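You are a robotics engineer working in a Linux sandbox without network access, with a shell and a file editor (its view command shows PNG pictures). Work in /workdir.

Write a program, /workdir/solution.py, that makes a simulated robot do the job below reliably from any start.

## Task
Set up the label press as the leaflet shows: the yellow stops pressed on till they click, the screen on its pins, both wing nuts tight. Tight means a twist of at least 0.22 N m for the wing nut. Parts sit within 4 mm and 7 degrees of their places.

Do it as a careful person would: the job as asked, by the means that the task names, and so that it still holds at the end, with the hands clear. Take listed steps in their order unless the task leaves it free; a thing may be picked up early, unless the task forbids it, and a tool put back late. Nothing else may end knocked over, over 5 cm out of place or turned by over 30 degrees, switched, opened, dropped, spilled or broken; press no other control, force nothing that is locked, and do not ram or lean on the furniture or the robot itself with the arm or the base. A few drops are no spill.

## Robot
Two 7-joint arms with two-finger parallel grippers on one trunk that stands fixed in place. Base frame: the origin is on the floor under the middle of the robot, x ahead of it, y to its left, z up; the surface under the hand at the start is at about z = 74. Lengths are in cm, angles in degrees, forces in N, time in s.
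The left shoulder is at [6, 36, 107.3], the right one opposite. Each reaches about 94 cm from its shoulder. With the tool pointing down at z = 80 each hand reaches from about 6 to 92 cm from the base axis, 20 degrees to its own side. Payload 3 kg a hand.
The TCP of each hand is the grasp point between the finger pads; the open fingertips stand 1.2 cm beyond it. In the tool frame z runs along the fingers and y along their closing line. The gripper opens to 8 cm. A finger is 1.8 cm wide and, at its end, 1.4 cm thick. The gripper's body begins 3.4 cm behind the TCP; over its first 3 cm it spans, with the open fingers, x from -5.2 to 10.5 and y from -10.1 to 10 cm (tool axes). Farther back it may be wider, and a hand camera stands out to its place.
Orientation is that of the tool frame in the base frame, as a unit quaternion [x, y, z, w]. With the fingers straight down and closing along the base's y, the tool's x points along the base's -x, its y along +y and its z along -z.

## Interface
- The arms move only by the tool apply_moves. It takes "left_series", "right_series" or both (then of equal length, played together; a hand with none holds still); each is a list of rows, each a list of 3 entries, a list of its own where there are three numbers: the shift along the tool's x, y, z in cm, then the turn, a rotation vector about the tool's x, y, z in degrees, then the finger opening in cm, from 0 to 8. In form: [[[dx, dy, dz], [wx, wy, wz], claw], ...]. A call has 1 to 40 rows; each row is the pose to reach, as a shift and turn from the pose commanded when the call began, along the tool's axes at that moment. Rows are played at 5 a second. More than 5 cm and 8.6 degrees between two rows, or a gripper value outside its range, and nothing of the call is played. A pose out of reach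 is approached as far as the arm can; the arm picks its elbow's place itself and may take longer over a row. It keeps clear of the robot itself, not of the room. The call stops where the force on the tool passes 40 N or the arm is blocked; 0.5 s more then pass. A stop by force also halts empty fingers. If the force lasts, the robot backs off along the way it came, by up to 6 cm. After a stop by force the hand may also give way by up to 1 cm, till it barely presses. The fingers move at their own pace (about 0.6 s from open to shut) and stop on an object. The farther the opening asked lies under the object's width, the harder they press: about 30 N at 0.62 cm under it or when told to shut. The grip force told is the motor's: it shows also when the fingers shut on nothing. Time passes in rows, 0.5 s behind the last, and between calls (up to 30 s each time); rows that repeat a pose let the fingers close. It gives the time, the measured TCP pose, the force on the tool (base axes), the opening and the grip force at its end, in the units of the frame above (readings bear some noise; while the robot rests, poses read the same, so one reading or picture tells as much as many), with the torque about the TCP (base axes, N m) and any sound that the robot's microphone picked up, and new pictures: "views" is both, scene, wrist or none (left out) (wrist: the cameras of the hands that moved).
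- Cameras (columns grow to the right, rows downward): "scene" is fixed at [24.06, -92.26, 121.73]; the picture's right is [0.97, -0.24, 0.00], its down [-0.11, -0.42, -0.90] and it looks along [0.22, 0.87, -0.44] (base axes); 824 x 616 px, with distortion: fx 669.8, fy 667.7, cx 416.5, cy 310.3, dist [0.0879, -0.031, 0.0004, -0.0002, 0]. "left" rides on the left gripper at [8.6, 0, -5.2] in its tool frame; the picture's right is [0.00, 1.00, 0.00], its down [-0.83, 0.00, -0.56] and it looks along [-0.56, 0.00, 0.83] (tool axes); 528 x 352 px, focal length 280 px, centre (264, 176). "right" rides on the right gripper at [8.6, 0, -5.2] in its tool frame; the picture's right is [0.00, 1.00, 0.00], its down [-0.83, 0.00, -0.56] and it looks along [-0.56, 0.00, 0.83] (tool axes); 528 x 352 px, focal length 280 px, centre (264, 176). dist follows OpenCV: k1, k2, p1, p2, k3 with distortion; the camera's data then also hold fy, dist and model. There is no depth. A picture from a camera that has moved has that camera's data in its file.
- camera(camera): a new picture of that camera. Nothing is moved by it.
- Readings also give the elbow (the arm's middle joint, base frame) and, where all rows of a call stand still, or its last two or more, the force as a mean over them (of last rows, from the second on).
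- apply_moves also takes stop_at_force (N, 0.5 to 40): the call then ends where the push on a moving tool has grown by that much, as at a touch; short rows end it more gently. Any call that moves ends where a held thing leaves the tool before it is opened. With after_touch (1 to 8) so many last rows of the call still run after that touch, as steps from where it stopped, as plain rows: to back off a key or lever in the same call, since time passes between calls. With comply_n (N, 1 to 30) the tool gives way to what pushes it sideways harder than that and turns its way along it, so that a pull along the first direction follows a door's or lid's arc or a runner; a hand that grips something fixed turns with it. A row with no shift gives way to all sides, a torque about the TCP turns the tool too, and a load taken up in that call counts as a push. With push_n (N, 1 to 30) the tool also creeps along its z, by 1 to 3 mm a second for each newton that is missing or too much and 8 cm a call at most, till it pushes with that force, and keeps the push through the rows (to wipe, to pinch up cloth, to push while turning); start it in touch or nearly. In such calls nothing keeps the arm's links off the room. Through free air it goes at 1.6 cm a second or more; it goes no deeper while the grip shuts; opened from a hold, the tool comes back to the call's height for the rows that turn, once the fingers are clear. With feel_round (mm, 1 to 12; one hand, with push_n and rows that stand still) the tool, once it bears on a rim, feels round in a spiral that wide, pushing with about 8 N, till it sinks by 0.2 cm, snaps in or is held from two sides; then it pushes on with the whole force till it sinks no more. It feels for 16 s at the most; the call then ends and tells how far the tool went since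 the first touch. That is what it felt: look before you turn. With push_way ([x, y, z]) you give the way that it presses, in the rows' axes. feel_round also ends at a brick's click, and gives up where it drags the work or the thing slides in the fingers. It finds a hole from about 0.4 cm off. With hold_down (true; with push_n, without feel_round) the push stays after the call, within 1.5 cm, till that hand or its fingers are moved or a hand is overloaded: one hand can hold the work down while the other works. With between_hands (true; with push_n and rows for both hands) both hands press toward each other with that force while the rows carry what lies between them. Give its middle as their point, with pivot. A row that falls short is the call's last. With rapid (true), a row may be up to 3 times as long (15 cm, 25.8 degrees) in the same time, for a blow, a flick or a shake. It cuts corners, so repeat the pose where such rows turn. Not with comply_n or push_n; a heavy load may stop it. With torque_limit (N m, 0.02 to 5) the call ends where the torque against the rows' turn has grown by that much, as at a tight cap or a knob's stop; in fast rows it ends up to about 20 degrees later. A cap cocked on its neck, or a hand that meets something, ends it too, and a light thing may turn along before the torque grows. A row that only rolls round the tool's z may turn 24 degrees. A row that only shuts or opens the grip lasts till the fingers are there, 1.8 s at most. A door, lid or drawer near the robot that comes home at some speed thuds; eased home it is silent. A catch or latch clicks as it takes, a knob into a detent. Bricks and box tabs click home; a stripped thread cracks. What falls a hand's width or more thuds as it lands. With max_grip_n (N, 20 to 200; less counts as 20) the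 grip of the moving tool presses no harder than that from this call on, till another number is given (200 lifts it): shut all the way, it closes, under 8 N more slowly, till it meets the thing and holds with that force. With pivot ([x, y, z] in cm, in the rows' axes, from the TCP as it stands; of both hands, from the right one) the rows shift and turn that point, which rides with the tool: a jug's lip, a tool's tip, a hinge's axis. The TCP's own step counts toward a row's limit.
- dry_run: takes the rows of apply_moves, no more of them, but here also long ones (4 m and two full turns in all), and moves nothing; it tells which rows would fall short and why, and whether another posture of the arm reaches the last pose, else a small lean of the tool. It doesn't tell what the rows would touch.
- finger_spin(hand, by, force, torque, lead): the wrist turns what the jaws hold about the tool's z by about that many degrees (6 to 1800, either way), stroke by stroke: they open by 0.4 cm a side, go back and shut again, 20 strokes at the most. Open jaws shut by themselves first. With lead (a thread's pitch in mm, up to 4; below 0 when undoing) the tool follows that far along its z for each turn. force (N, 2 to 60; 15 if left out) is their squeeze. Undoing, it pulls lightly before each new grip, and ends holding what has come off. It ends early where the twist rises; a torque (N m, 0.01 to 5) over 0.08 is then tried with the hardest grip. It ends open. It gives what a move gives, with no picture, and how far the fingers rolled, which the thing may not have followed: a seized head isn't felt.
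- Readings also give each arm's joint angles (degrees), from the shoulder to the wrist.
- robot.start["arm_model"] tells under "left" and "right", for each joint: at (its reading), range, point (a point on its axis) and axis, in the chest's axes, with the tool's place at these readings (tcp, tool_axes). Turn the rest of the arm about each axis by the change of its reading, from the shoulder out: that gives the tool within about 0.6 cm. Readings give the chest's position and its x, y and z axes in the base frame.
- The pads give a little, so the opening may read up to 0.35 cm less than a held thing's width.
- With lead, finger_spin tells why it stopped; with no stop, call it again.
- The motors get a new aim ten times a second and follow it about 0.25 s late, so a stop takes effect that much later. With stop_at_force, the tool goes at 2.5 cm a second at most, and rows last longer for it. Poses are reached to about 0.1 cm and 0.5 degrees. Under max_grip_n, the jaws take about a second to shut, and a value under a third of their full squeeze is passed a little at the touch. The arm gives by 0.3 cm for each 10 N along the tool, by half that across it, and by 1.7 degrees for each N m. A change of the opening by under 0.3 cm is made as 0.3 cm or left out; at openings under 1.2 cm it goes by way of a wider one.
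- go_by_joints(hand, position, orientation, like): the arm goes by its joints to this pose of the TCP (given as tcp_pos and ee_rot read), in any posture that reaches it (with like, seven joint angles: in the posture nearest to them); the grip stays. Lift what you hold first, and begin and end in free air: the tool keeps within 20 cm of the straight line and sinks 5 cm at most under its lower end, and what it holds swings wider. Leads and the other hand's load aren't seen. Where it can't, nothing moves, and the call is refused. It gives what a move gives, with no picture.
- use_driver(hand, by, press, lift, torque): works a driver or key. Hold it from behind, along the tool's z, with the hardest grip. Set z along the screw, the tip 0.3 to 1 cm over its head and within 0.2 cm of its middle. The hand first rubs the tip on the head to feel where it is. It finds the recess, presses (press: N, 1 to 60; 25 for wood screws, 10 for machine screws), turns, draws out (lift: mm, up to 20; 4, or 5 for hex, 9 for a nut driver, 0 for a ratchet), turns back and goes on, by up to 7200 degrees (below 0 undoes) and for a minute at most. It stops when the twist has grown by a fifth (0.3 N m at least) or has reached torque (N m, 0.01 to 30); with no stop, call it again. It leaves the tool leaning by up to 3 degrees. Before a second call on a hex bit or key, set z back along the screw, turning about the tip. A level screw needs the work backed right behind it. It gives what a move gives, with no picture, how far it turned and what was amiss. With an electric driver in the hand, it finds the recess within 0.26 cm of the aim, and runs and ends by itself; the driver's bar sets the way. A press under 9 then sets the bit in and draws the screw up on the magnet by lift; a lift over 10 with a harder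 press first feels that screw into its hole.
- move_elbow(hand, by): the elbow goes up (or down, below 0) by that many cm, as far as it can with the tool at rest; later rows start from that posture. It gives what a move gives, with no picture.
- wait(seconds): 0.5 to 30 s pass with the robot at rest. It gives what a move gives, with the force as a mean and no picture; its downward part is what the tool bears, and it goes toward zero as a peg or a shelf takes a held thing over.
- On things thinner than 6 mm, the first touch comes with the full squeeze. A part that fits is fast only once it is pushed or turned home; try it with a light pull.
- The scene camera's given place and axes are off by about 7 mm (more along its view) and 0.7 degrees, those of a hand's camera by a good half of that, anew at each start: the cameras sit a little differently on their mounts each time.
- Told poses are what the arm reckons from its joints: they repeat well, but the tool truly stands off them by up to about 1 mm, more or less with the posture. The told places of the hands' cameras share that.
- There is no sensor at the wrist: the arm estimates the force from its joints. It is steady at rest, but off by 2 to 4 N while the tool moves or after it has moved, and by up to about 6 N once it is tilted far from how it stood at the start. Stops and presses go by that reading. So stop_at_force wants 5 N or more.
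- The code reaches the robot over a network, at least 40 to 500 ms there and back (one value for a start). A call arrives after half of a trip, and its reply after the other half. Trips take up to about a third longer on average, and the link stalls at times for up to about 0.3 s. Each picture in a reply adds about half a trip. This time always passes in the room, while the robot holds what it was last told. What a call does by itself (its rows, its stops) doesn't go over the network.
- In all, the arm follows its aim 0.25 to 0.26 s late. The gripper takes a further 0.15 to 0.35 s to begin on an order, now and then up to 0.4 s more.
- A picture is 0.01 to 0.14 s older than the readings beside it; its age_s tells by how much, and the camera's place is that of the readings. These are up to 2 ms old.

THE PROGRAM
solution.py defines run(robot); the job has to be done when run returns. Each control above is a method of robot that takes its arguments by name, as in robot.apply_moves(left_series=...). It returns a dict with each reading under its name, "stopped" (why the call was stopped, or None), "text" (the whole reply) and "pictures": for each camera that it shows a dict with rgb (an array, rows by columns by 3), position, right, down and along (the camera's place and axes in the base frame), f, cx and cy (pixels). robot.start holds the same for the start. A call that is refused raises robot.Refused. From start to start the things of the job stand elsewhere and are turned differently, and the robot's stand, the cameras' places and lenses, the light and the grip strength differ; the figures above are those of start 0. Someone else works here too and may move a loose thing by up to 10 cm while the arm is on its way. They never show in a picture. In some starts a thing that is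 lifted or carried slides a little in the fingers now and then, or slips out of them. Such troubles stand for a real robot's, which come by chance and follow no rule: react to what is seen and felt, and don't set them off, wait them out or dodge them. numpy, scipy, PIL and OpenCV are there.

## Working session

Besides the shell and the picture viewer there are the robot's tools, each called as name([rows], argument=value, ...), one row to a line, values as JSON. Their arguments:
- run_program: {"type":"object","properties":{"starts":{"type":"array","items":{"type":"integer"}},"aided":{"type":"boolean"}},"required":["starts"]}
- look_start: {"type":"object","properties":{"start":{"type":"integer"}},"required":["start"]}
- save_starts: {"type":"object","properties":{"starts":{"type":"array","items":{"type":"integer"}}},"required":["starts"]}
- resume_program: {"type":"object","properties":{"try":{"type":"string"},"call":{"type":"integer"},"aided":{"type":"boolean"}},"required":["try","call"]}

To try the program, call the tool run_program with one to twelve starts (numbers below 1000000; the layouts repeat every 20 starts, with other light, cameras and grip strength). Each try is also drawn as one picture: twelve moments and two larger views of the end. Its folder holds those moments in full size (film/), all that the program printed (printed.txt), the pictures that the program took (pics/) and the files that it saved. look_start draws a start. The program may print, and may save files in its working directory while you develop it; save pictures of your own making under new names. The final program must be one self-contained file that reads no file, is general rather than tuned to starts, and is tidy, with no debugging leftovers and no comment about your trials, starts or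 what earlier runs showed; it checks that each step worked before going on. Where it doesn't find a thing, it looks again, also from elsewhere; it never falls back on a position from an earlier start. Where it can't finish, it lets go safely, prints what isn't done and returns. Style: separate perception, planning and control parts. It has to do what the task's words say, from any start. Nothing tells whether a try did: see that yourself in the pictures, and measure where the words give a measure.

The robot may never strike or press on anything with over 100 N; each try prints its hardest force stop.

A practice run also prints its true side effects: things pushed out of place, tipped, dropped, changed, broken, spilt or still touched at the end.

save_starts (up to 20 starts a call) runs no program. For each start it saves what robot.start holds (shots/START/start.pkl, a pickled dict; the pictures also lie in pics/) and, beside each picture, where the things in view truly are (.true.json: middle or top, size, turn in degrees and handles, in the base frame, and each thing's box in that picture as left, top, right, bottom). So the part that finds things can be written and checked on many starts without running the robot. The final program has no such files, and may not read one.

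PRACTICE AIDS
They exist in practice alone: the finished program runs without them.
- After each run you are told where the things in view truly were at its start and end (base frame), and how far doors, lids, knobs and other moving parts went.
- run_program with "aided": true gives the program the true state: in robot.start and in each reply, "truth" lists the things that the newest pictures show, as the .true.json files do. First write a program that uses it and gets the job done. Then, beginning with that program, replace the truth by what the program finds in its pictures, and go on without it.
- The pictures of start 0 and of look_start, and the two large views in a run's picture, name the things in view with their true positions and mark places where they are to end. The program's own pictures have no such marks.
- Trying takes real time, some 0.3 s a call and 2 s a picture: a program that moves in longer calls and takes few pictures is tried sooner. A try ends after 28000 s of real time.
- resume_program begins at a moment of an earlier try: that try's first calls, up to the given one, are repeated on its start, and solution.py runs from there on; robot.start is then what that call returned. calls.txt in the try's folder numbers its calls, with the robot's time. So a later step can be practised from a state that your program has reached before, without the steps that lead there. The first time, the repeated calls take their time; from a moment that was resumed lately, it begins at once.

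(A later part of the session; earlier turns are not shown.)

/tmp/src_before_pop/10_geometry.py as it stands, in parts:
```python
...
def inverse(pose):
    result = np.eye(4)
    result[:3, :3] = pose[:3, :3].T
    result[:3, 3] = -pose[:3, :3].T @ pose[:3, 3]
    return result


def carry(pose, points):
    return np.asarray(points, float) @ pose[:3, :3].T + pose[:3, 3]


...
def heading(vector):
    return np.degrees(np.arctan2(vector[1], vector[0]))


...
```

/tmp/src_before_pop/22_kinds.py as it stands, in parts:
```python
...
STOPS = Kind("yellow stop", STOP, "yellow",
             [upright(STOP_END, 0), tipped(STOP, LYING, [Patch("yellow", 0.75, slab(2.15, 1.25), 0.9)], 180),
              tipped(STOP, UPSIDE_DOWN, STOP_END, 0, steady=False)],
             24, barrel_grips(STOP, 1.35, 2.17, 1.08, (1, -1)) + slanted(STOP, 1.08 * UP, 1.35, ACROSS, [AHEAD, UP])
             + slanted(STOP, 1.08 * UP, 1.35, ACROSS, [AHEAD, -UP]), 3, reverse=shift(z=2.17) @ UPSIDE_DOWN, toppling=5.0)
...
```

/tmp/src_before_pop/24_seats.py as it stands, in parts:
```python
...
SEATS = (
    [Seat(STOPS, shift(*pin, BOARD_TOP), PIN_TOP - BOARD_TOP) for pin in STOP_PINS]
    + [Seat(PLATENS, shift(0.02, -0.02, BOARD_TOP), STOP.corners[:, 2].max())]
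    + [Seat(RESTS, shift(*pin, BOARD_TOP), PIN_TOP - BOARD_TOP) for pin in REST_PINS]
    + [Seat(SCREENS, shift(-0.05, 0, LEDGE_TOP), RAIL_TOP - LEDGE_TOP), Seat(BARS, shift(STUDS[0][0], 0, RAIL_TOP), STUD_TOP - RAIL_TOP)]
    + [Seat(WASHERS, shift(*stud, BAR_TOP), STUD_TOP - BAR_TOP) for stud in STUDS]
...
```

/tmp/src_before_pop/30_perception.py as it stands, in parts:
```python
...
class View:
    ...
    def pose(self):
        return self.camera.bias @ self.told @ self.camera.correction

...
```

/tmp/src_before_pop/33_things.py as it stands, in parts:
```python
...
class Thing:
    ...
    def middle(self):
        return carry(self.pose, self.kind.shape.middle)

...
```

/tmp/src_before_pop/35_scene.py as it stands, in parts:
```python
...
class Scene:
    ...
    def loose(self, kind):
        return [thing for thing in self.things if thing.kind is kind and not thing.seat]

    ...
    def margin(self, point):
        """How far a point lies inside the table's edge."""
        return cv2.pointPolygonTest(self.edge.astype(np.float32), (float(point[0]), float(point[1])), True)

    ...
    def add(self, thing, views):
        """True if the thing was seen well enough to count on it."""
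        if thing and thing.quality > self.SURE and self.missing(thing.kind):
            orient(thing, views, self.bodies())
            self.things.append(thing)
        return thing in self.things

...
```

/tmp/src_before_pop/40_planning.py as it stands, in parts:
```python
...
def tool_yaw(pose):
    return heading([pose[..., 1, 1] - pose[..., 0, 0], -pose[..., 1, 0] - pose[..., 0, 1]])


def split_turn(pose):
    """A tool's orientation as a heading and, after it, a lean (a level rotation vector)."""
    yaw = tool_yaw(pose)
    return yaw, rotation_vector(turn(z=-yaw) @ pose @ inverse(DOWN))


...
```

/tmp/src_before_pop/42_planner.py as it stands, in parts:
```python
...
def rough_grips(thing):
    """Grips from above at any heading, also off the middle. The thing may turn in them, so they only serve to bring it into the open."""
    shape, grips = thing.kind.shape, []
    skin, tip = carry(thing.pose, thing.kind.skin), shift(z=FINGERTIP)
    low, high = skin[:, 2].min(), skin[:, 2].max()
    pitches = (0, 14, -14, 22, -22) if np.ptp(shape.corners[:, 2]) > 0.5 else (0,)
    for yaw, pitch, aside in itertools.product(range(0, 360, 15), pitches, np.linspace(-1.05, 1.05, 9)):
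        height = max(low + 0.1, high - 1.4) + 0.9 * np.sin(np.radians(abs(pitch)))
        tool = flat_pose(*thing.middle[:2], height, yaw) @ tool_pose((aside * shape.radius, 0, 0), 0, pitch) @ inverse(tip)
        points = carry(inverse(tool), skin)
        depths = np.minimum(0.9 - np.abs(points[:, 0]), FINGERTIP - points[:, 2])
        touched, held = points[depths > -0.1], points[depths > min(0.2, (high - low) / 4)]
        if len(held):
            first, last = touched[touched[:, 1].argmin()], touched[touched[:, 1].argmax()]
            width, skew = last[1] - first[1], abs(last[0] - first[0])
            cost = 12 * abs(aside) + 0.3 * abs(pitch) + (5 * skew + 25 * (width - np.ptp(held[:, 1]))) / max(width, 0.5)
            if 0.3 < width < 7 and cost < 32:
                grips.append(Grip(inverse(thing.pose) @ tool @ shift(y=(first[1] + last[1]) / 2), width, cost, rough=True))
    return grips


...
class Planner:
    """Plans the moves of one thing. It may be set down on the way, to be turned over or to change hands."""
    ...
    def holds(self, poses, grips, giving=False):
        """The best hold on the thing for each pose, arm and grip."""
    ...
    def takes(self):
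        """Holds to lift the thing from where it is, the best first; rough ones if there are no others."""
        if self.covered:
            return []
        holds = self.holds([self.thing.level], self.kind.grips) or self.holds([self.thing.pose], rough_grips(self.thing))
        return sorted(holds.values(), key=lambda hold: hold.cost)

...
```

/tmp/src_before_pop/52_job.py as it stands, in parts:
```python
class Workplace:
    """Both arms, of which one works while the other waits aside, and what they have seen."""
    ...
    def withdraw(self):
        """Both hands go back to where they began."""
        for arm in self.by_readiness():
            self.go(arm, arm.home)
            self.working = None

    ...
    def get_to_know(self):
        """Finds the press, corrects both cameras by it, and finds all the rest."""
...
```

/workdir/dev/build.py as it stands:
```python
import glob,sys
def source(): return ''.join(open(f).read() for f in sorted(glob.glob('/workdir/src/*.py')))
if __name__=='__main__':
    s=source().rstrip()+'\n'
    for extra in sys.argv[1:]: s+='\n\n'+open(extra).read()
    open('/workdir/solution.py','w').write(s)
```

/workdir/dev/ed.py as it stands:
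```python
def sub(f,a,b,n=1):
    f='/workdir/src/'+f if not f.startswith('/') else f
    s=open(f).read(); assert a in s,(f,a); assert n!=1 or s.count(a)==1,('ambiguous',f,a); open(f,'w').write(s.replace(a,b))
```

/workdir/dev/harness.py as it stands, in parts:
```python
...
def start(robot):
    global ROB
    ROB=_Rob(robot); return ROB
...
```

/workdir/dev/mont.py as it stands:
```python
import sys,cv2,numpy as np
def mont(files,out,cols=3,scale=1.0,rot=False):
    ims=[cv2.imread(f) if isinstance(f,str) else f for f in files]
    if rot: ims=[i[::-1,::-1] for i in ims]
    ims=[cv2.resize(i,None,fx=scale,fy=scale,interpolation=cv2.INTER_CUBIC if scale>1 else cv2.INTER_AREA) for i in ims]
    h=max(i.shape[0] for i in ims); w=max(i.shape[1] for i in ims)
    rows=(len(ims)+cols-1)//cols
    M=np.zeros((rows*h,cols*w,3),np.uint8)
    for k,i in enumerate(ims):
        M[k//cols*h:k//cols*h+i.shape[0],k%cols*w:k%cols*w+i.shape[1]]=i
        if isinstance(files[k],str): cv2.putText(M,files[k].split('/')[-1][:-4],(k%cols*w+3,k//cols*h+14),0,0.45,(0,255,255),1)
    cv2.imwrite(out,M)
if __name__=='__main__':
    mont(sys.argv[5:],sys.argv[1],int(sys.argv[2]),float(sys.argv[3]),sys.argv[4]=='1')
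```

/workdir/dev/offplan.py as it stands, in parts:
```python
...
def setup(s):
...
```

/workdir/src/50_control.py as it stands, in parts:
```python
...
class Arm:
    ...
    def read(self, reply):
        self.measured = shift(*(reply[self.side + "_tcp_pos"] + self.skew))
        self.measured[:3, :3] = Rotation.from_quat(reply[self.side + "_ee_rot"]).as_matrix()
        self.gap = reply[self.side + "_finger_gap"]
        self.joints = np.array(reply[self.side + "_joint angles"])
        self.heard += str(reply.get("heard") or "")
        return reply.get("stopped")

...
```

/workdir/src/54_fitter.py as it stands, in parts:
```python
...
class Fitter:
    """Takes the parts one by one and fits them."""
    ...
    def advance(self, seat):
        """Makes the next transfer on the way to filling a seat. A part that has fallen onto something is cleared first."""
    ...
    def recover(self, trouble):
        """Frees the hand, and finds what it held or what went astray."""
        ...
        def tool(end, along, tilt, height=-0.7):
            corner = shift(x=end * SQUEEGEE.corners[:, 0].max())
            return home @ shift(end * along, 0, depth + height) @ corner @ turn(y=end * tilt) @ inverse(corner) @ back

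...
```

```bash
cd /workdir; sed -n 1,181p src/22_kinds.py
```

```text
# ---- How each kind of thing looks, rests and can be held ----

@dataclass
class Patch:
    """A level face of one colour, at some height over the thing's support. A halo round it lacks that colour."""
    colour: str
    height: float
    polygon: np.ndarray
    halo: float = 0.0


@dataclass
class Stance:
    """A way of resting: the thing's pose over a spot on its support, its look from above, and the span of headings to try."""
    pose: np.ndarray
    patches: list
    span: float
    steady: bool = True


@dataclass
class Grip:
    """The tool's pose in the thing's frame, and the width between the fingers."""
    pose: np.ndarray
    width: float
    cost: float = 0.0
    rough: bool = False


@dataclass(eq=False)
class Kind:
    """Twins are the turns about its axis that leave a thing the same. Only its holes tell it from its reverse.

    Rock is how far it can roll to either side where it lies. Let go at a lean within its tipping, it falls onto its base,
    and within its toppling onto its side.
    """
    name: str
    shape: Shape
    colour: str
    stances: list
    twins: int = 1
    grips: list = field(default_factory=list)
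    count: int = 1
    supports: tuple = (0.0,)
    reverse: np.ndarray = None
    rock: float = 0.0
    tipping: float = 5.0
    toppling: float = 0.0

    def __post_init__(self):
        self.turns = np.array([turn(z=360 * step / self.twins) for step in range(self.twins)])
        self.skin, grips = self.shape.skin(max(0.2, self.shape.radius / 20)), []
        for grip in self.grips:
            known = any(np.abs(self.turns @ other.pose - grip.pose).max((1, 2)).min() < 1e-3 for other in grips)
            if not known and HAND.distance(carry(inverse(grip.pose), self.skin)).min() > 0.3:
                grips.append(grip)
        self.grips = grips

    def spin(self, pose):
        """How far the heading of a thing at this pose may be mistaken; 0 if it has none."""
        return 0.0 if self.twins > 2 and abs(pose[2, 2]) > 0.9 else min(12.0, 30 / self.shape.radius)


def slab(length, width):
    return rectangle((-length / 2, length / 2), (-width / 2, width / 2))


def upright(patches, span, steady=True):
    return Stance(np.eye(4), patches, span, steady)


def tipped(shape, rotation, patches, span, steady=True):
    corners = carry(rotation, shape.corners)
    middle = (corners.min(0) + corners.max(0)) / 2
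    return Stance(shift(-middle[0], -middle[1], -corners[:, 2].min()) @ rotation, patches, span, steady)


def grip_along(point, width, axis, back, cost):
    """The fingers close along the axis at this point; the hand lies toward back."""
    pose = shift(*point)
    pose[:3, :3] = np.c_[np.cross(axis, -back), axis, -back]
    return Grip(pose, width, cost)


def straight(points, width, axis=ACROSS, back=UP, cost=0.0):
    return [grip_along(point, width, side * axis, back, cost) for point in points for side in (1, -1)]


def leaning(grips):
    """These grips, and each with the hand leaning either way for places that are hard to reach."""
    tip = shift(z=FINGERTIP)
    return grips + [Grip(grip.pose @ shift(z=-0.3) @ tip @ turn(y=angle) @ inverse(tip), grip.width, grip.cost + 8)
                    for grip in grips for angle in (20, -20)]


def slanted(shape, point, width, axis, ups):
    """Grips that serve two stances, a quarter turn apart, with the hand leaning either way."""
    grips = []
    for (first, second), (angle, heights) in itertools.product(itertools.permutations(ups), [(52, (1.58, 1.8)), (58, (1.8, 1.62))]):
        lifts = [max(0, height - ((point - shape.corners) @ up).max()) * up for up, height in zip((first, second), heights)]
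        back = np.cos(np.radians(angle)) * first + np.sin(np.radians(angle)) * second
        side = np.sign(np.cross(axis, -back) @ first)
        grips.append(grip_along(point + sum(lifts), width, side * axis, back, 3.0))
    return grips


def barrel_grips(shape, width, length, height, ends, winged=False):
    """Grips on a thing that stands on one of its ends or lies on its side. The tips of lying wings are only taken from straight above."""
    middle, lying = shape.middle, max(0, FINGERTIP + 0.12 - np.abs(shape.corners[:, 0]).max())
    grips = straight([(lying, 0, height)], width, back=AHEAD)
    grips = (grips if winged else leaning(grips)) + leaning(straight([(lying, 0, length / 2)], length, UP, AHEAD, 3))
    grips += straight([(lying, 0, height + 0.7 * end) for end in ends], width, back=AHEAD, cost=6)
    grips += straight([(lying, aside, length / 2) for aside in (0.45, -0.45)], length, UP, AHEAD, 8)
    for end in ends:
        grips += leaning(straight([middle + 0.85 * end * UP], width, back=end * UP))
        grips += straight([middle + 1.5 * end * UP], width, back=end * UP, cost=5)
    return grips


LYING, ON_WINGS, UPSIDE_DOWN = turn(y=90), turn(y=122), turn(y=180)
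NUT_OUTLINE = np.array([(-1.05, 0.75), (-0.7, 1.15), (0.1, 1.95), (0.9, 1.9), (1.0, 1.3), (0.1, 0.7)])
NUT_OUTLINE = np.vstack([NUT_OUTLINE, NUT_OUTLINE[::-1] * (1, -1)])
STOP_END = [Patch("yellow", height, circle(0.62, 16), 0.9) for height in (0.3, 2.0)]
SCREEN_FRAME = np.vstack([slab(18, 15), slab(18, 15)[:1], slab(14, 11)[:1], slab(14, 11)[::-1]])

STOPS = Kind("yellow stop", STOP, "yellow",
             [upright(STOP_END, 0), tipped(STOP, LYING, [Patch("yellow", 0.75, slab(2.15, 1.25), 0.9)], 180),
              tipped(STOP, UPSIDE_DOWN, STOP_END, 0, steady=False)],
             24, barrel_grips(STOP, 1.35, 2.17, 1.08, (1, -1)) + slanted(STOP, 1.08 * UP, 1.35, ACROSS, [AHEAD, UP])
             + slanted(STOP, 1.08 * UP, 1.35, ACROSS, [AHEAD, -UP]), 3, reverse=shift(z=2.17) @ UPSIDE_DOWN, toppling=5.0)
PLATENS = Kind("platen", PLATEN, "pale", [upright([Patch("pale", 2, slab(9, 5.8), 2), Patch("other", 0, slab(9, 5.8), 2)], 180)],
               2, leaning(straight([(0, 0, 1.9)], 5.8) + straight([(2.5, 0, 1.9), (-2.5, 0, 1.9)], 5.8, cost=6)))
RESTS = Kind("rubber rest", REST, "dark",
             [upright([Patch("dark", height, circle(1.08, 16), 1.2) for height in (0.1, 2.27)], 0),
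              tipped(REST, LYING, [Patch("dark", 1.2, slab(2.3, 2.1), 1.2)], 180)],
             24, barrel_grips(REST, 2.18, 2.27, 1.13, (1,)) + slanted(REST, 1.13 * UP, 2.18, ACROSS, [AHEAD, UP]), 2)
SCREENS = Kind("screen", SCREEN, "other", [upright([Patch("green", 0, slab(12, 9), 2), Patch("wood", 2, SCREEN_FRAME, 2)], 180)],
               1, straight([(0, 6.5, 1.9), (0, -6.5, 1.9)], 2.0) + straight([(-8, 0, 1.9), (8, 0, 1.9)], 2.0, AHEAD, cost=12),
               reverse=turn(z=180))
BARS = Kind("clamp bar", BAR, "pale", [upright([Patch("pale", 0.6, slab(4.8, 14), 2)], 180)],
            2, [grip for aside in (0, 2.5, -2.5, 5, -5) for grip in straight([(0, aside, FINGERTIP + 0.12)], 4.8, AHEAD, cost=2 * abs(aside))],
            supports=(TRAY_TOP, 0.0))
WASHERS = Kind("washer", WASHER, "pale", [upright([Patch("pale", 0.22, circle(1.08, 16), 0.9)], 0)],
               4, [grip for aside in (0, 0.35, -0.35, 0.65, -0.65) for grip in straight([(aside, 0, FINGERTIP + 0.04)], 2.18, cost=25 * abs(aside))],
               2, supports=(TRAY_TOP, TRAY_FLOOR, 0.0))
NUTS = Kind("wing nut", NUT, "brass",
            [upright([Patch("brass", 1.3, slab(0.9, 3.8), 0.9)], 180), tipped(NUT, LYING, [Patch("brass", 0.85, NUT_OUTLINE, 0.8)], 360),
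             tipped(NUT, ON_WINGS, [Patch("brass", 0.8, NUT_OUTLINE, 0.8)], 360, steady=False),
             tipped(NUT, UPSIDE_DOWN, [Patch("brass", 0.8, slab(0.9, 3.8), 0.9), Patch("brass", 2.1, circle(0.75, 16))], 180, steady=False)],
            2, barrel_grips(NUT, 3.95, 1.5, 1.5, (1,), winged=True) + straight([(0.5, 0, 0.45)], 3.95, back=-UP, cost=4)
            + straight([1.5 * UP + ON_WINGS[2, :3]], 3.95, back=ON_WINGS[2, :3], cost=4),
            2, rock=17.0, tipping=32.0, toppling=43.0)
WEIGHTS = Kind("counterweight", WEIGHT, "dark", [upright([Patch("dark", height, circle(2.2, 24), 1.5) for height in (0.1, 1.2)], 0)],
               24, leaning(straight([(0, 0, FINGERTIP + 0.2)], 4.4)), 2)
POTS = Kind("ink pot", POT, "other",
            [upright([Patch("red", 5.65, circle(2.6, 24), 1.5), Patch("other", 0, circle(2.4, 24))], 0),
             tipped(POT, LYING, [Patch("red", 4.2, rectangle((1.8, 2.9), (-2, 2)), 1.5), Patch("other", 3, slab(5.6, 5), 1.5)], 360)],
            24, leaning(straight([(0, 0, 5.4)], 5.2) + straight([(0, 0, 3.0)], 5.0, back=AHEAD))
            + slanted(POT, np.array([0.2, 0, 4.15]), 5.2, ACROSS, [AHEAD, UP]))
SQUEEGEES = Kind(
    "squeegee", SQUEEGEE, "other",
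    [upright([Patch("wood", 5.9, slab(9, 1.7), 2), Patch("wood", 3, slab(9, 1.7), 2)], 180, steady=False),
     tipped(SQUEEGEE, SIDEWAYS, [Patch("wood", 1.7, rectangle((-4.5, 4.5), (-3, 0.6)), 1.5),
                                 Patch("green", 1.2, rectangle((-4.5, 4.5), (0.7, 3)), 1.5)], 360),
     tipped(SQUEEGEE, LYING, [Patch("wood", 9, rectangle((-0.6, 3), (-0.9, 0.9)), 1.5),
                              Patch("green", 9, rectangle((-3, -0.7), (-0.35, 0.35)), 1.0)], 360)],
    2, leaning(straight([(0, 0, 5.1)], 1.8)) + straight([(x, 0.45, 3.02) for x in (0, 2.5, -2.5)], 6.05, UP, ACROSS)
    + straight([(3.5, 0, 4.2)], 1.8, ACROSS, AHEAD)
    + slanted(SQUEEGEE, np.array([2.6, 0, 4.3]), 1.8, ACROSS, [UP, AHEAD])
    + [grip for side in (1, -1) for grip in slanted(SQUEEGEE, np.array([2.2, 0, 3.02]), 6.05, UP, [side * ACROSS, AHEAD])])

PRESSES = Kind("press", PRESS, "other", [upright([Patch("red", RAIL_TOP, rectangle((8.5, 14), (-8.2, 8.2))),
                                                  Patch("wood", BOARD_TOP, rectangle((-10.4, 6), (-15.4, 15.4)), 2)], 120)])
LEAFLETS = Kind("leaflet", LEAFLET, "other", [upright([Patch("other", 0, rectangle((0, 2), (-21, 21))),
                                                       Patch("table", 0, rectangle((-2, 0), (-21, 21)))]
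                                                      + [Patch("other", 0, rectangle((0, 1.5), (15 * side, 21 * side)), 3)
                                                         for side in (1, -1)], 90)])
TRAYS = Kind("tray", TRAY, "other", [upright([Patch("other", 0.8, slab(26, 4.6), 1.5)], 180)])
BLOCKS = Kind("slotted block", BLOCK, "wood", [upright([Patch("wood", 0.3, slab(10.8, 5.6), 1.5), Patch("wood", 3, slab(10.8, 3.2))], 180)])
```

```bash
cd /workdir; cat dev/offplan.py; cat dev/load.py; ls /tmp/scene*.pkl | wc -l; cat dev/x_roll.py
```

```text
exec(open('/workdir/dev/load.py').read())
K={k.name:k for k in Scene.ORDER}
class R: pass
def setup(s):
    P,th,cl,edge,bare=pickle.load(open(f'/tmp/scene{s}.pkl','rb')); sc=Scene(P); sc.edge,sc.bare=edge,bare
    sc.things=[Thing(K[n],T) for n,T in th]; sc.clutter=[(Shape([Prism(c,0,13)]),shift(z=TABLE)) for c in cl]
    r=R(); r.start=pickle.load(open(f'/workdir/shots/{s}/start.pkl','rb'))
    truth=survey(s)[2]
    for t in sc.loose(STOPS):
        tr=min([q for q in truth if 'stop' in q['name']],key=lambda q:np.linalg.norm(t.middle-q['centre']))
        if abs(wrap(heading(t.pose[:,2])-tr['yaw']+90))>90: t.pose=t.pose@STOPS.reverse
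    return sc,[Arm(r,'left'),Arm(r,'right')]
if __name__=='__main__':
  for s in map(int,sys.argv[1:]):
    sc,arms=setup(s); o=[]; t0=time.time()
    for seat in SEATS:
        th=sc.loose(seat.kind)[0]; x=seat.kind.name.split()[-1][:3]+':'
        for n in range(6):
            tr=next_transfer(sc,arms,sc.loose(seat.kind),sc.press@seat.pose,[])
            if tr and tr.dragged: x+='DRAG'+str(carry(inverse(sc.press),tr.thing.middle)[:2].round()); th=tr.thing; break
            if tr: th=tr.thing; x+='~'*tr.take.grip.rough+(th.kind is not seat.kind)*f'({th.kind.name})'
            if tr is None: x+='NONE'+str(carry(inverse(sc.press),th.middle)[:2].round()); break
            p=split_turn(tr.take.tool)[1][1]
            x+=tr.take.arm.side[0].upper()+(f'/' if p>5 else '\\' if p<-5 else '')+(f'{tr.take.cost:.0f}' if tr.take.cost>7 else '')+(f'>{tr.give.cost:.0f}' if tr.give.cost>7 else '')
            T=tr.give.tool@inverse(tr.give.grip.pose)
            if tr.final: break
            T=come_to_rest(th.kind,T,TABLE)
            th.pose=T; sc.things.remove(th); sc.things.insert(0,th)
        th.pose,th.seat=sc.press@seat.pose,seat; o.append(x)
    print(s,*o,f'{time.time()-t0:.0f}s',flush=True)
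import sys,pickle,glob,json,time
sys.path.insert(0,'/workdir/dev')
from mont import mont
for _f in sorted(glob.glob('/workdir/src/*.py')): exec(compile(open(_f).read(),_f,'exec'))
np.set_printoptions(precision=3,suppress=True,linewidth=170)
def pic(path):
    d=json.load(open(path+'.json')); d['rgb']=cv2.imread(path+'.png')[:,:,::-1].copy(); return d
def draw(v,items,scale=2,crop=None,colour=(0,255,0)):
    im=cv2.resize(v.rgb[:,:,::-1],None,fx=scale,fy=scale,interpolation=cv2.INTER_CUBIC); pts=[]
    for shape,T in items:
        eye=carry(inverse(T),v.pose[:3,3]); S=shape.outline(eye); S=S[~shape.hides(S[:,:3],eye)]
        p,z=v.project(carry(T,S[:,:3])); p=p[(z>1)&(np.abs(p)<2000).all(1)]; pts.append(p)
        for q in p: cv2.circle(im,tuple(((q+.5)*scale*16-8).astype(int)),16,colour,-1,cv2.LINE_AA,4)
    if crop and len(pts[0]):
        c=((pts[0].min(0)+pts[0].max(0))/2*scale); im=cv2.getRectSubPix(im,(crop,crop),(float(c[0]),float(c[1])))
    return im[::-1,::-1].copy()
def cam0(side):
    c=Camera(); k={'right':(-0.079,0.456,0.051,-0.395,0.003,0.277),'left':(0.078,-0.157,-0.267,0.098,-0.014,0.132)}[side]
    c.correction=shift(*k[:3])@turn(*k[3:]); return c
def ortho(v,T,xs,ys,ppc,grid=1.0):
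    """plane z=0 of T; x right, y up"""
    gx,gy=np.meshgrid(np.arange(xs[0],xs[1],1/ppc),np.arange(ys[1],ys[0],-1/ppc))
    p=v.project(carry(T,np.dstack([gx,gy,0*gx])))[0].astype(np.float32)
    im=cv2.remap(np.ascontiguousarray(v.rgb[:,:,::-1]),p[...,0],p[...,1],cv2.INTER_CUBIC); o=im.copy()
    for x in np.arange(np.ceil(xs[0]),xs[1],grid): c=int(round((x-xs[0])*ppc)); cv2.line(o,(c,0),(c,9999),(255,0,255) if x==0 else (255,255,255),1)
    for y in np.arange(np.ceil(ys[0]),ys[1],grid): c=int(round((ys[1]-y)*ppc)); cv2.line(o,(0,c),(9999,c),(255,0,255) if y==0 else (255,255,255),1)
    return cv2.addWeighted(im,.7,o,.3,0)
def survey(s,run=None):
    f=sorted(glob.glob(f'/workdir/runs/{run or "*"}_start{s}/log.pkl'))[-1]
    log,truth=pickle.load(open(f,'rb')); cams={'left':Camera(),'right':Camera()}; views=[]
    for side,tag,gap,p,_,_ in log:
        v=View(p,cams[side],gap); v.side,v.tag=side,tag; views.append(v)
    for k,c in cams.items(): c.table_colour=table_colour([v for v in views if v.side==k and v.tag=='survey'])
    return views,cams,truth
def classes(v):
    col={'table':(120,60,0),'red':(0,0,255),'wood':(30,90,150),'yellow':(0,255,255),'green':(0,200,0),'pale':(255,255,255),'dark':(255,0,255)}
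    return np.clip(sum(m.astype(np.float32)[...,None]*col[k] for k,m in v.masks.items() if k in col),0,255).astype(np.uint8)
def ready(s):
    views,cams,truth=survey(s); P,c=pickle.load(open('/workdir/dev/calib.pkl','rb'))[s]
    for k in cams: cams[k].correction,cams[k].bias,_=c[k]
    for v in views:
        for k in('finger_cover',): v.__dict__.pop(k,None)
    return views,cams,truth,P
SH={'yellow lay stop':'stop','white platen':'platen','rubber screen rest':'rest','printing screen':'screen','clamp bar':'bar','thick washer':'washer','wing nut':'nut','counterweight':'weight','ink pot':'pot','squeegee':'squeegee'}
def true_pose(t):
    k=SH[t['name']]; x,y,z=t['centre']; a=t['yaw']; f=t['foot_top_z'][0]
    if k=='stop': return flat_pose(x,y,z,a)@turn(x=90)@shift(z=-1.09)
    if k=='nut': return flat_pose(x,y,74.75,a)@turn(x=90)@shift(z=-1.03)
    return flat_pose(x,y,f,a+90)
def fits(run):
    out=[]; f=open(glob.glob(f'/workdir/runs/{run}*/fits.pkl')[0],'rb')
    while True:
        try: n,sh,vs,p0,(p,q),bl=pickle.load(f)
        except EOFError: return out
        views=[]
        for pic_,op,c,b,ld in vs:
            cam=Camera(); cam.correction,cam.bias=c,b; v=View(pic_,cam,op); v.load=[(globals()[s],T) for s,T in ld]; views.append(v)
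        out.append(dict(n=n,name=sh,shape=globals()[sh],views=views,start=p0,pose=p,q=q,blockers=[(globals()[s],T) for s,T in bl]))
def pics_near(run,xy,r=3):
    out=[]
    for f in sorted(glob.glob(f'/workdir/runs/{run}/pics/*.json')):
        if 'scene' in f or 'true' in f: continue
        d=json.load(open(f)); T=shift(*d['position']); T[:3,:3]=np.c_[d['right'],d['down'],d['along']]; T=T@inverse(MOUNT)
        if np.linalg.norm(T[:2,3]-xy)<r: out.append(f[:-5]+'.png')
    return out
20

def run(robot):
    start(robot)
    place,step=restore('/workdir/runs/033_start40/state_190.pkl'); sc=place.scene
    arm=place.arms[1]
    th=[t for t in sc.loose(STOPS) if t.middle[0]>50][0]
    for speed in (0.4,1.5,3.0):
        ax=th.pose[:3,2]*np.sign(th.pose[0,2]); side=np.cross(UP,ax)
        R=tool_pose((0,0,0),5,0,47); edge=carry(R,[(0,5.4,1.2),(0,-5.4,1.2)]); edge=edge[edge[:,2].argmin()]
        tgt=th.middle+.7*ax+.55*side; tgt[2]=TABLE+1.5
        T=shift(*(tgt-edge))@R; B=shift(*-3.5*side)@T
        arm.opening=8.0
        place.go(arm,shift(z=6)@B)
        r=arm.lower(B,8,slow=0)
        t1=arm.probe(path_between(arm.pose,T,step=.3),8)
        t2=arm.probe(path_between(arm.pose,shift(z=-.4)@T,step=.1),8)
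        print('in',round(r,2),t1,t2,(arm.measured-T)[:3,3],_F(arm))
        arm.play(path_between(arm.pose,shift(*-3.2*side)@arm.pose,step=speed))
        print('out',_F(arm))
        arm.move(shift(z=3)@arm.pose)
        before=th.middle; sc.forget(th)
        ok=place.look_near(STOPS,before-2*side)
        th=[t for t in sc.loose(STOPS) if t.middle[0]>50][0]
        print(speed,before,'->',th.middle,heading(th.pose[:,2]),(truth_of(th) or {}).get('centre'),ROB.n)
        if carry(inverse(sc.press),th.middle)[1]<-7: break
    place.park()
```

```bash
cd /workdir; cat > /tmp/r1.py <<'E'
import os; os.environ['OMP_NUM_THREADS']=os.environ['OPENBLAS_NUM_THREADS']='1'
__name__='x'
exec(open('/workdir/dev/offplan.py').read())
for s in range(20):
    sc,arms=setup(s)
    for t in sc.loose(STOPS):
        pl=Planner(sc,arms,t)
        if pl.holds([t.level],STOPS.grips): continue
        hs=pl.takes(); rel=carry(inverse(sc.press),t.middle)
        print(s,t.middle[:2].round(1),'rel',rel[:2].round(1),'axis',round(heading(t.pose[:,2])),'margin',round(sc.margin(t.middle)),len(hs))
        seen=set()
        for h in hs:
            a=np.degrees(np.arcsin(min(1,abs(h.tool[:3,1]@t.pose[:3,2])))); k=round(a/5)
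            if k in seen: continue
            seen.add(k); off=carry(inverse(h.tool),t.middle)
            print(f'    slant {a:.0f} cost {h.cost:.0f} gripcost {h.grip.cost:.0f} width {h.grip.width:.2f} open {h.opening:.2f} yaw {tool_yaw(h.tool):.0f} pitch {split_turn(h.tool)[1][1]:.0f} off {off[0]:.2f}')
E
python3 /tmp/r1.py
```

```text
0 [58.6 -4.2] rel [16.6 -1.4] axis -162 margin 31 0
4 [ 58.1 -19.2] rel [ 16.1 -11.2] axis -164 margin 34 13
    slant 31 cost 17 gripcost 11 width 2.07 open 2.87 yaw -15 pitch 0 off 0.67
    slant 16 cost 18 gripcost 13 width 1.63 open 3.23 yaw 0 pitch -0 off 1.01
10 [ 70.1 -19.6] rel [ 28.  -16.6] axis -118 margin 22 44
    slant 43 cost 2 gripcost 1 width 2.48 open 4.08 yaw 105 pitch 0 off 0.00
    slant 28 cost 4 gripcost 3 width 2.23 open 3.83 yaw 90 pitch -0 off 0.00
    slant 13 cost 12 gripcost 7 width 1.82 open 3.42 yaw 75 pitch 0 off 0.00
    slant 62 cost 16 gripcost 8 width 2.56 open 4.16 yaw 0 pitch -14 off -0.41
11 [ 43.6 -24.4] rel [ -8.4 -16.4] axis 18 margin 11 85
    slant 72 cost 21 gripcost 15 width 2.44 open 4.04 yaw 90 pitch 14 off -0.89
    slant 57 cost 30 gripcost 24 width 1.96 open 3.56 yaw 75 pitch 14 off -1.22
    slant 87 cost 31 gripcost 18 width 2.20 open 3.80 yaw -75 pitch 22 off 1.03
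    slant 42 cost 49 gripcost 22 width 1.80 open 3.40 yaw 60 pitch 0 off -1.34
12 [50.1  0.3] rel [-11.9  -1.7] axis 135 margin 7 273
    slant 45 cost 5 gripcost 1 width 2.50 open 4.10 yaw 0 pitch 0 off -0.00
    slant 30 cost 17 gripcost 11 width 2.07 open 2.87 yaw -15 pitch 0 off -0.67
    slant 60 cost 19 gripcost 7 width 2.56 open 4.16 yaw 15 pitch -0 off -0.67
    slant 15 cost 21 gripcost 15 width 1.52 open 2.32 yaw -30 pitch 0 off -1.34
    slant 75 cost 38 gripcost 17 width 2.30 open 2.75 yaw -150 pitch 14 off 1.07
    slant 0 cost 39 gripcost 19 width 1.36 open 1.81 yaw 135 pitch 14 off 1.39
```

```bash
cd /workdir; python3 - <<'E'
exec(open('/workdir/dev/ed.py').read())
sub('42_planner.py','''    """Grips from above at any heading, also off the middle. The thing may turn in them, so they only serve to bring it into the open."""
''','''    """Grips from above at any heading, also off the middle. The thing may turn in them, so they only serve to bring it into the open.

    A lying barrel that is pinched from corner to corner can shoot out of the fingers, so that is the last choice.
    """
''')
sub('42_planner.py','''            if 0.3 < width < 7 and cost < 32:
''','''            if 0.3 < width < 7 and cost < 32:
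                slant = np.arcsin(min(1.0, abs(tool[:3, 1] @ thing.pose[:3, 2]))) * (thing.kind.twins > 4)
                cost += 70 * max(0.0, np.sin(2 * slant) - 0.55)
''')
E
python3 /tmp/r1.py | grep -A2 "^[0-9]"; python3 - <<'E'
L=[l.split() for l in open('/workdir/runs/049_start104/calls.txt')]
L=[(int(l[0]),float(l[1]),l[3][0]) for l in L if l[0].isdigit()]
o=[]
for (n,t,k),(_,t0,_) in zip(L[1:],L):
    if n>50: o.append(('\n%d: '%n if n%30==0 else '')+('c' if k=='c' else ('G' if k=='g' else '')+'%.1f'%(t-t0)))
print(' '.join(o))
E
```

```text
0 [58.6 -4.2] rel [16.6 -1.4] axis -162 margin 31 0
4 [ 58.1 -19.2] rel [ 16.1 -11.2] axis -164 margin 34 13
    slant 16 cost 18 gripcost 13 width 1.63 open 3.23 yaw 0 pitch -0 off 1.01
    slant 31 cost 40 gripcost 34 width 2.07 open 2.87 yaw -15 pitch 0 off 0.67
10 [ 70.1 -19.6] rel [ 28.  -16.6] axis -118 margin 22 44
    slant 13 cost 12 gripcost 7 width 1.82 open 3.42 yaw 75 pitch 0 off 0.00
    slant 28 cost 24 gripcost 23 width 2.23 open 3.83 yaw 90 pitch -0 off 0.00
--
11 [ 43.6 -24.4] rel [ -8.4 -16.4] axis 18 margin 11 85
    slant 72 cost 24 gripcost 18 width 2.44 open 4.04 yaw 90 pitch 14 off -0.89
    slant 87 cost 31 gripcost 18 width 2.20 open 3.80 yaw -75 pitch 22 off 1.03
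--
12 [50.1  0.3] rel [-11.9  -1.7] axis 135 margin 7 273
    slant 15 cost 21 gripcost 15 width 1.52 open 2.32 yaw -30 pitch 0 off -1.34
    slant 45 cost 37 gripcost 33 width 2.50 open 4.10 yaw 0 pitch 0 off -0.00
3.2 c 4.8 c 14.1 G2.3 6.6 6.6 c 
60: 3.6 c 3.4 c 3.9 1.3 c 9.0 2.3 6.0 1.0 1.4 2.0 2.4 G2.5 2.8 c 3.2 c 4.2 1.3 c 5.6 c 3.3 c 1.8 2.5 3.0 4.2 
90: 0.9 2.0 1.9 14.4 c 2.0 c 3.1 c 4.1 1.4 c 6.0 6.1 1.0 1.5 2.0 9.9 8.0 c 3.3 c 4.1 1.8 c 9.0 2.0 5.8 1.0 1.3 
120: 2.0 8.6 c 3.2 c 4.1 1.4 c 4.5 c 3.4 c 1.6 4.0 3.9 1.0 1.4 2.0 8.4 5.1 c 3.4 c 4.1 1.3 c 2.9 6.0 1.0 1.3 
150: 2.0 11.6 c 11.7 c 1.7 c 3.1 c 4.1 1.4 c 6.3 6.0 1.0 1.2 1.9 9.5 7.6 c 8.3 c 9.0 1.2 c 12.1 8.7 c 8.7 8.2 
180: c 3.3 c 4.2 1.4 c 8.2 6.1 1.0 1.4 2.0 8.1 c 3.1 c 4.1 1.4 c 4.8 c 3.4 c 1.7 3.9 3.8 1.0 1.4 2.0 5.1 c 
210: 3.2 c 4.1 1.9 c 5.5 c 3.3 c 1.6 5.8 0.9 1.5 2.0 c 6.7 4.5 c 3.4 c 4.1 1.4 c 5.3 c 3.4 c 1.6 3.8 1.0 
240: 1.4 2.0 c 8.4 c 3.3 c 4.1 1.4 c 8.0 6.3 0.9 1.5 1.9 8.4 c 3.2 c 4.2 1.4 c 4.7 c 3.3 c 1.6 2.2 3.6 1.0 
270: 1.4 1.9 c 5.3 1.4 G2.4 4.8 c 3.2 c 3.9 1.4 c 4.6 c 3.5 c 1.6 5.6 1.0 1.4 1.9 c 6.2 4.8 c 3.1 c 4.1 2.1 
300: c 7.7 c 3.4 c 1.6 4.6 1.0 1.4 2.0 c 7.1 c 3.1 c 4.6 2.0 0.9 1.4 c 5.2 c 3.3 c 1.6 3.4 1.0 1.2 2.0 c 
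330: 5.4 c 3.1 c 4.7 1.8 0.9 1.4 c 4.9 c 3.4 c 1.6 3.3 1.0 1.5 2.0 c 9.7 7.4 c 3.2 c 4.8 2.0 0.9 1.9 c 9.0 
360: 6.0 0.9 1.4 1.9 9.0 2.7 c 3.1 c 4.2 1.4 c 6.0 c 3.3 c 1.7 2.3 2.2 1.0 5.8 1.0 2.0 1.0 1.3 1.1 1.6 1.3 2.0 1.4 
390: 2.8 1.4 4.1 1.4 2.8 1.4 4.2 1.4 2.7 1.5 4.2 1.3 3.0 1.4 5.4 1.6 2.7 1.4 4.2 1.4 2.8 1.4 4.1 1.4 2.9 1.5 4.2 1.4 2.8 1.4 
420: 4.2 1.3 2.8 1.4 4.2 1.4 2.8 1.4 4.9 1.5 1.5 1.6 2.1 4.4 G2.9 6.9 6.0 c 3.3 c 4.4 1.8 1.0 1.8 c 7.3 6.0 1.0 1.3 2.0 
450: 8.4 c 7.8 c 5.6 c 4.7 c 3.4 c 4.9 0.9 1.6 c 9.1 2.0 6.0 1.1 1.4 2.0 9.2 1.1 c 3.1 c 4.2 2.2 c 5.9 c 
480: 3.4 c 1.6 1.7 1.8 1.0 6.1 1.0 2.0 1.0 1.4 1.0 1.6 1.4 1.9 1.6 2.8 1.3 4.2 1.5 2.8 1.5 4.4 1.3 2.8 1.4 4.3 1.4 2.8 1.4 
510: 4.2 1.6 2.8 1.4 4.7 1.6 2.8 1.4 4.6 1.4 2.8 1.4 4.1 1.5 2.8 1.4 4.2 1.5 2.9 1.3 4.2 1.4 2.9 1.4 4.3 2.0 2.2 2.2 1.9 4.6 
540: c 3.3 c 4.2 1.9 c 5.2 c 3.3 c 1.6 8.3 1.1 1.3 2.0 c 5.8 7.4 c 3.4 c 4.2 1.9 c 7.8 c 3.3 c 1.6 6.0 
570: 1.0 1.3 2.0 c 8.2 c 3.2 c 4.2 1.8 c 2.7 6.0 1.1 1.4 1.9 7.3 7.2 c 3.1 c 4.2 1.8 c 4.3 c 3.4 c 1.6 4.0 
600: 1.0 1.4 2.0 c 5.6 G2.5 7.7 c 3.4 c 4.1 1.8 c 9.1 4.4 6.0 1.0 1.3 2.0 5.5 G2.7 6.5 c 3.4 c 4.2 1.5 c 9.0 2.2 
630: c 3.3 c 1.6 1.2 3.3 4.4 3.6 1.0 1.2 2.0 c 8.8 1.1 G2.5 4.9
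```

View /workdir/runs/049_start104/film.png

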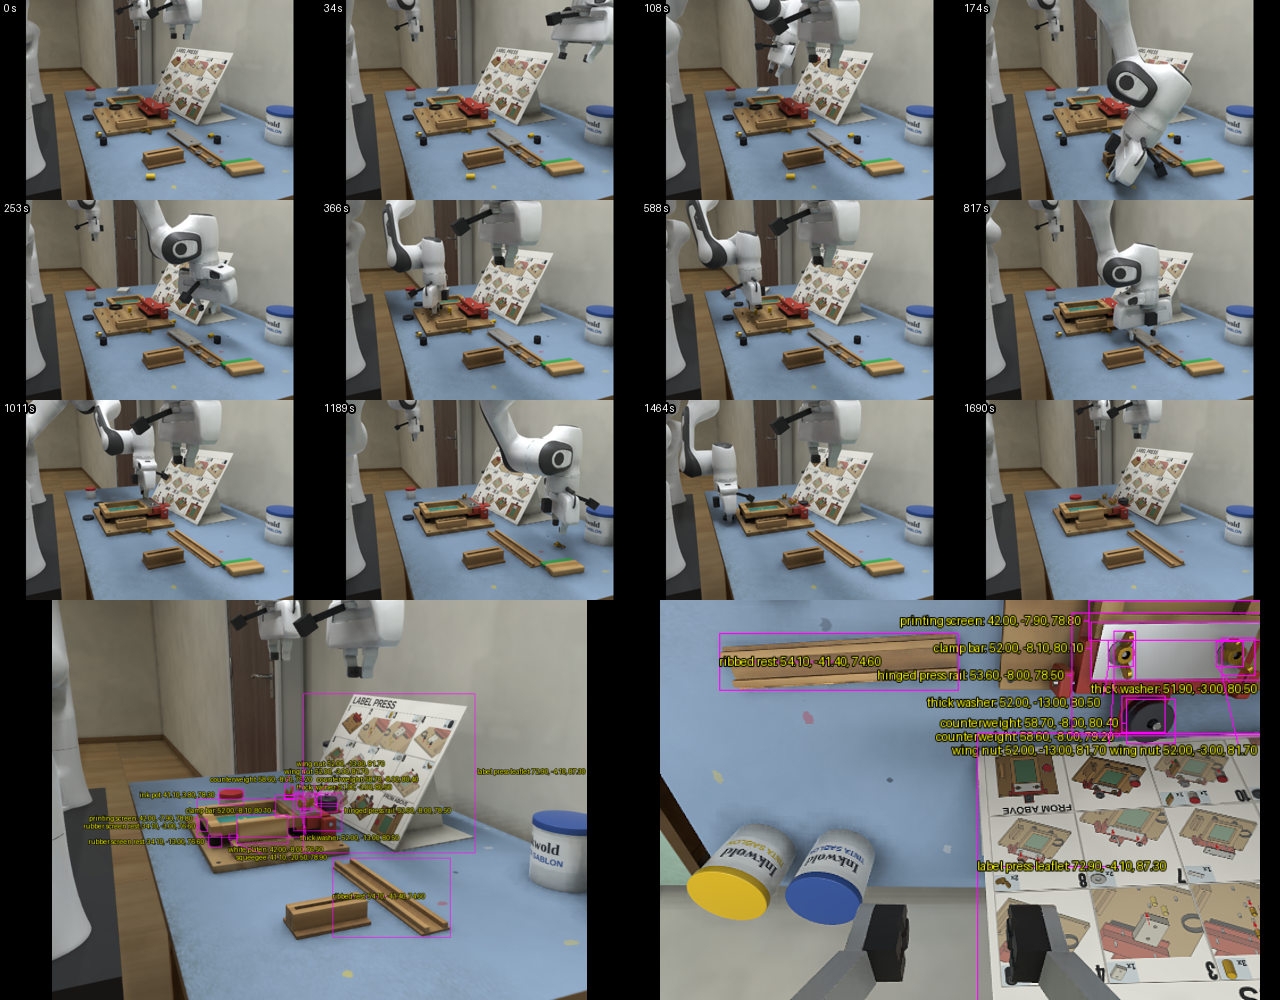

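```bash
cd /workdir; cat > dev/x_corner.py <<'E'
_nt=next_transfer
def run(robot):
    global next_transfer
    robot=start(robot); robot.cap=170
    place=Workplace(robot); place.get_to_know(); f=Fitter(place); sc=place.scene
    spot=carry(sc.press,(-11.9,-1.7,0.7))
    def nt(scene,arms,things,goal,failed):
        others=[t for t in things if all(np.linalg.norm(t.middle-o)>1 for o in rest)]
        return _nt(scene,arms,others or things,goal,failed)
    rest=[t.middle for t in sorted(sc.loose(STOPS),key=lambda t:np.linalg.norm(t.middle-spot))[1:]]
    next_transfer=nt
    for _ in range(4):
        try:
            f.advance(SEATS[0]); break
        except Setback as e: f.recover(e)
    print([t.middle.round(1) for t in sc.loose(STOPS)])
    place.withdraw()
E
python3 dev/build.py dev/harness.py dev/x_corner.py
```

```text
(no output)
```

run_program(starts=[112,32,12])

```text
start 112: the program ran to its end; ended at 181 s after 72 calls; force stops 0; side effects: none; picture: runs/050_start112/film.png
truly, at the start (base frame, cm): white platen middle [67.2, 46.4, 75.0], turned 125.0 degrees; rubber screen rest middle [70.1, -21.7, 75.1], turned -30.0 degrees; rubber screen rest middle [49.9, -6.8, 75.1], turned -50.0 degrees; printing screen middle [68.8, 28.7, 75.0], turned -69.0 degrees; clamp bar middle [84.3, -25.4, 75.5], turned -95.0 degrees; thick washer middle [81.9, -36.4, 75.3], turned -95.0 degrees; counterweight middle [52.6, 33.9, 74.6], turned -139.0 degrees; thick washer middle [81.5, -41.8, 75.3], turned -95.0 degrees; counterweight middle [48.3, 15.7, 74.6], turned 116.0 degrees; squeegee middle [50.8, -39.0, 77.0], turned -114.0 degrees; ink pot middle [55.3, 52.3, 76.8], turned -10.0 degrees; yellow lay stop middle [80.4,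 -14.2, 74.7], turned 156.0 degrees; yellow lay stop middle [50.0, 0.3, 74.7], turned -135.0 degrees; yellow lay stop middle [59.0, -17.1, 74.7], turned 121.0 degrees; wing nut middle [58.9, -23.0, 74.7], turned 1.0 degrees; wing nut middle [49.6, -27.3, 74.7], turned 10.0 degrees
truly, at the end (base frame, cm): white platen middle [67.2, 46.4, 75.0], turned 125.0 degrees; rubber screen rest middle [70.1, -21.7, 75.1], turned -30.0 degrees; rubber screen rest middle [49.9, -6.8, 75.1], turned -50.0 degrees; printing screen middle [68.8, 28.7, 75.0], turned -69.0 degrees; clamp bar middle [84.3, -25.4, 75.5], turned -95.0 degrees; thick washer middle [81.9, -36.4, 75.3], turned -95.0 degrees; counterweight middle [52.6, 33.9, 74.6], turned -139.0 degrees; thick washer middle [81.5, -41.8, 75.3], turned -95.0 degrees; counterweight middle [48.3, 15.7, 74.6], turned 116.0 degrees; squeegee middle [50.8, -39.0, 77.0], turned -114.0 degrees; ink pot middle [55.3, 52.3, 76.8], turned -10.0 degrees; yellow lay stop middle [80.4, -14.2, 74.7], turned 156.0 degrees; yellow lay stop middle [48.3, 0.2, 74.7], turned -60.0 degrees; yellow lay stop middle [59.0, -17.1, 74.7], turned 121.0 degrees; wing nut middle [58.9, -23.0, 74.7], turned 1.0 degrees; wing nut middle [49.6, -27.3, 74.7], turned 10.0 degrees
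[array([ 80.3, -14.1,  74.7]), array([ 59. , -17. ,  74.7]), array([48.1,  0.1, 74.7])]

start 32: the program ran to its end; ended at 223 s after 72 calls; force stops 0; side effects: none; picture: runs/050_start32/film.png
truly, at the start (base frame, cm): white platen middle [67.2, 46.4, 75.0], turned 125.0 degrees; rubber screen rest middle [70.1, -21.7, 75.1], turned -30.0 degrees; rubber screen rest middle [49.9, -6.8, 75.1], turned -50.0 degrees; printing screen middle [68.8, 28.7, 75.0], turned -69.0 degrees; clamp bar middle [84.3, -25.4, 75.5], turned -95.0 degrees; thick washer middle [81.9, -36.4, 75.3], turned -95.0 degrees; counterweight middle [52.6, 33.9, 74.6], turned -139.0 degrees; thick washer middle [81.5, -41.8, 75.3], turned -95.0 degrees; counterweight middle [48.3, 15.7, 74.6], turned 116.0 degrees; squeegee middle [50.8, -39.0, 77.0], turned -114.0 degrees; ink pot middle [55.3, 52.3, 76.8], turned -10.0 degrees; yellow lay stop middle [80.4, -14.2, 74.7], turned 156.0 degrees; yellow lay stop middle [50.0, 0.3, 74.7], turned -135.0 degrees; yellow lay stop middle [59.0, -17.1, 74.7], turned 121.0 degrees; wing nut middle [58.9, -23.0, 74.7], turned 1.0 degrees; wing nut middle [49.6, -27.3, 74.7], turned 10.0 degrees
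truly, at the end (base frame, cm): white platen middle [67.2, 46.4, 75.0], turned 125.0 degrees; rubber screen rest middle [70.1, -21.7, 75.1], turned -30.0 degrees; rubber screen rest middle [49.9, -6.8, 75.1], turned -50.0 degrees; printing screen middle [68.8, 28.7, 75.0], turned -69.0 degrees; clamp bar middle [84.3, -25.4, 75.5], turned -95.0 degrees; thick washer middle [81.9, -36.4, 75.3], turned -95.0 degrees; counterweight middle [52.6, 33.9, 74.6], turned -139.0 degrees; thick washer middle [81.5, -41.8, 75.3], turned -95.0 degrees; counterweight middle [48.3, 15.7, 74.6], turned 116.0 degrees; squeegee middle [50.8, -39.0, 77.0], turned -114.0 degrees; ink pot middle [55.3, 52.3, 76.8], turned -10.0 degrees; yellow lay stop middle [80.4, -14.2, 74.7], turned 156.0 degrees; yellow lay stop middle [48.2, 0.2, 74.7], turned -62.0 degrees; yellow lay stop middle [59.0, -17.1, 74.7], turned 121.0 degrees; wing nut middle [58.9, -23.0, 74.7], turned 1.0 degrees; wing nut middle [49.6, -27.3, 74.7], turned 10.0 degrees
[array([ 80.3, -14.3,  74.7]), array([ 59. , -17.1,  74.7]), array([48. ,  0. , 74.7])]

start 12: the program ran to its end; ended at 190 s after 72 calls; force stops 0; side effects: none; picture: runs/050_start12/film.png
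truly, at the start (base frame, cm): white platen middle [67.2, 46.4, 75.0], turned 125.0 degrees; rubber screen rest middle [70.1, -21.7, 75.1], turned -30.0 degrees; rubber screen rest middle [49.9, -6.9, 75.1], turned -50.0 degrees; printing screen middle [68.8, 28.7, 75.0], turned -69.0 degrees; clamp bar middle [84.3, -25.4, 75.5], turned -95.0 degrees; thick washer middle [81.9, -36.4, 75.3], turned -95.0 degrees; counterweight middle [52.6, 33.9, 74.6], turned -139.0 degrees; thick washer middle [81.4, -41.8, 75.3], turned -95.0 degrees; counterweight middle [48.3, 15.7, 74.6], turned 116.0 degrees; squeegee middle [50.7, -39.0, 77.0], turned -115.0 degrees; ink pot middle [55.3, 52.3, 76.8], turned -10.0 degrees; yellow lay stop middle [80.4, -14.3, 74.7], turned 156.0 degrees; yellow lay stop middle [50.0, 0.3, 74.7], turned -135.0 degrees; yellow lay stop middle [59.0, -17.1, 74.7], turned 121.0 degrees; wing nut middle [58.9, -23.1, 74.7], turned 1.0 degrees; wing nut middle [49.6, -27.3, 74.7], turned 10.0 degrees
truly, at the end (base frame, cm): white platen middle [67.2, 46.4, 75.0], turned 125.0 degrees; rubber screen rest middle [70.1, -21.7, 75.1], turned -30.0 degrees; rubber screen rest middle [49.9, -6.9, 75.1], turned -50.0 degrees; printing screen middle [68.8, 28.7, 75.0], turned -69.0 degrees; clamp bar middle [84.3, -25.4, 75.5], turned -95.0 degrees; thick washer middle [81.9, -36.4, 75.3], turned -95.0 degrees; counterweight middle [52.6, 33.9, 74.6], turned -139.0 degrees; thick washer middle [81.4, -41.8, 75.3], turned -95.0 degrees; counterweight middle [48.3, 15.7, 74.6], turned 116.0 degrees; squeegee middle [50.7, -39.0, 77.0], turned -115.0 degrees; ink pot middle [55.3, 52.3, 76.8], turned -10.0 degrees; yellow lay stop middle [80.4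, -14.3, 74.7], turned 156.0 degrees; yellow lay stop middle [48.6, 0.3, 74.7], turned -60.0 degrees; yellow lay stop middle [59.0, -17.1, 74.7], turned 121.0 degrees; wing nut middle [58.9, -23.1, 74.7], turned 1.0 degrees; wing nut middle [49.6, -27.3, 74.7], turned 10.0 degrees
[array([ 80.4, -14.3,  74.7]), array([48.2,  0.1, 74.7]), array([ 59. , -17.1,  74.7])]
```

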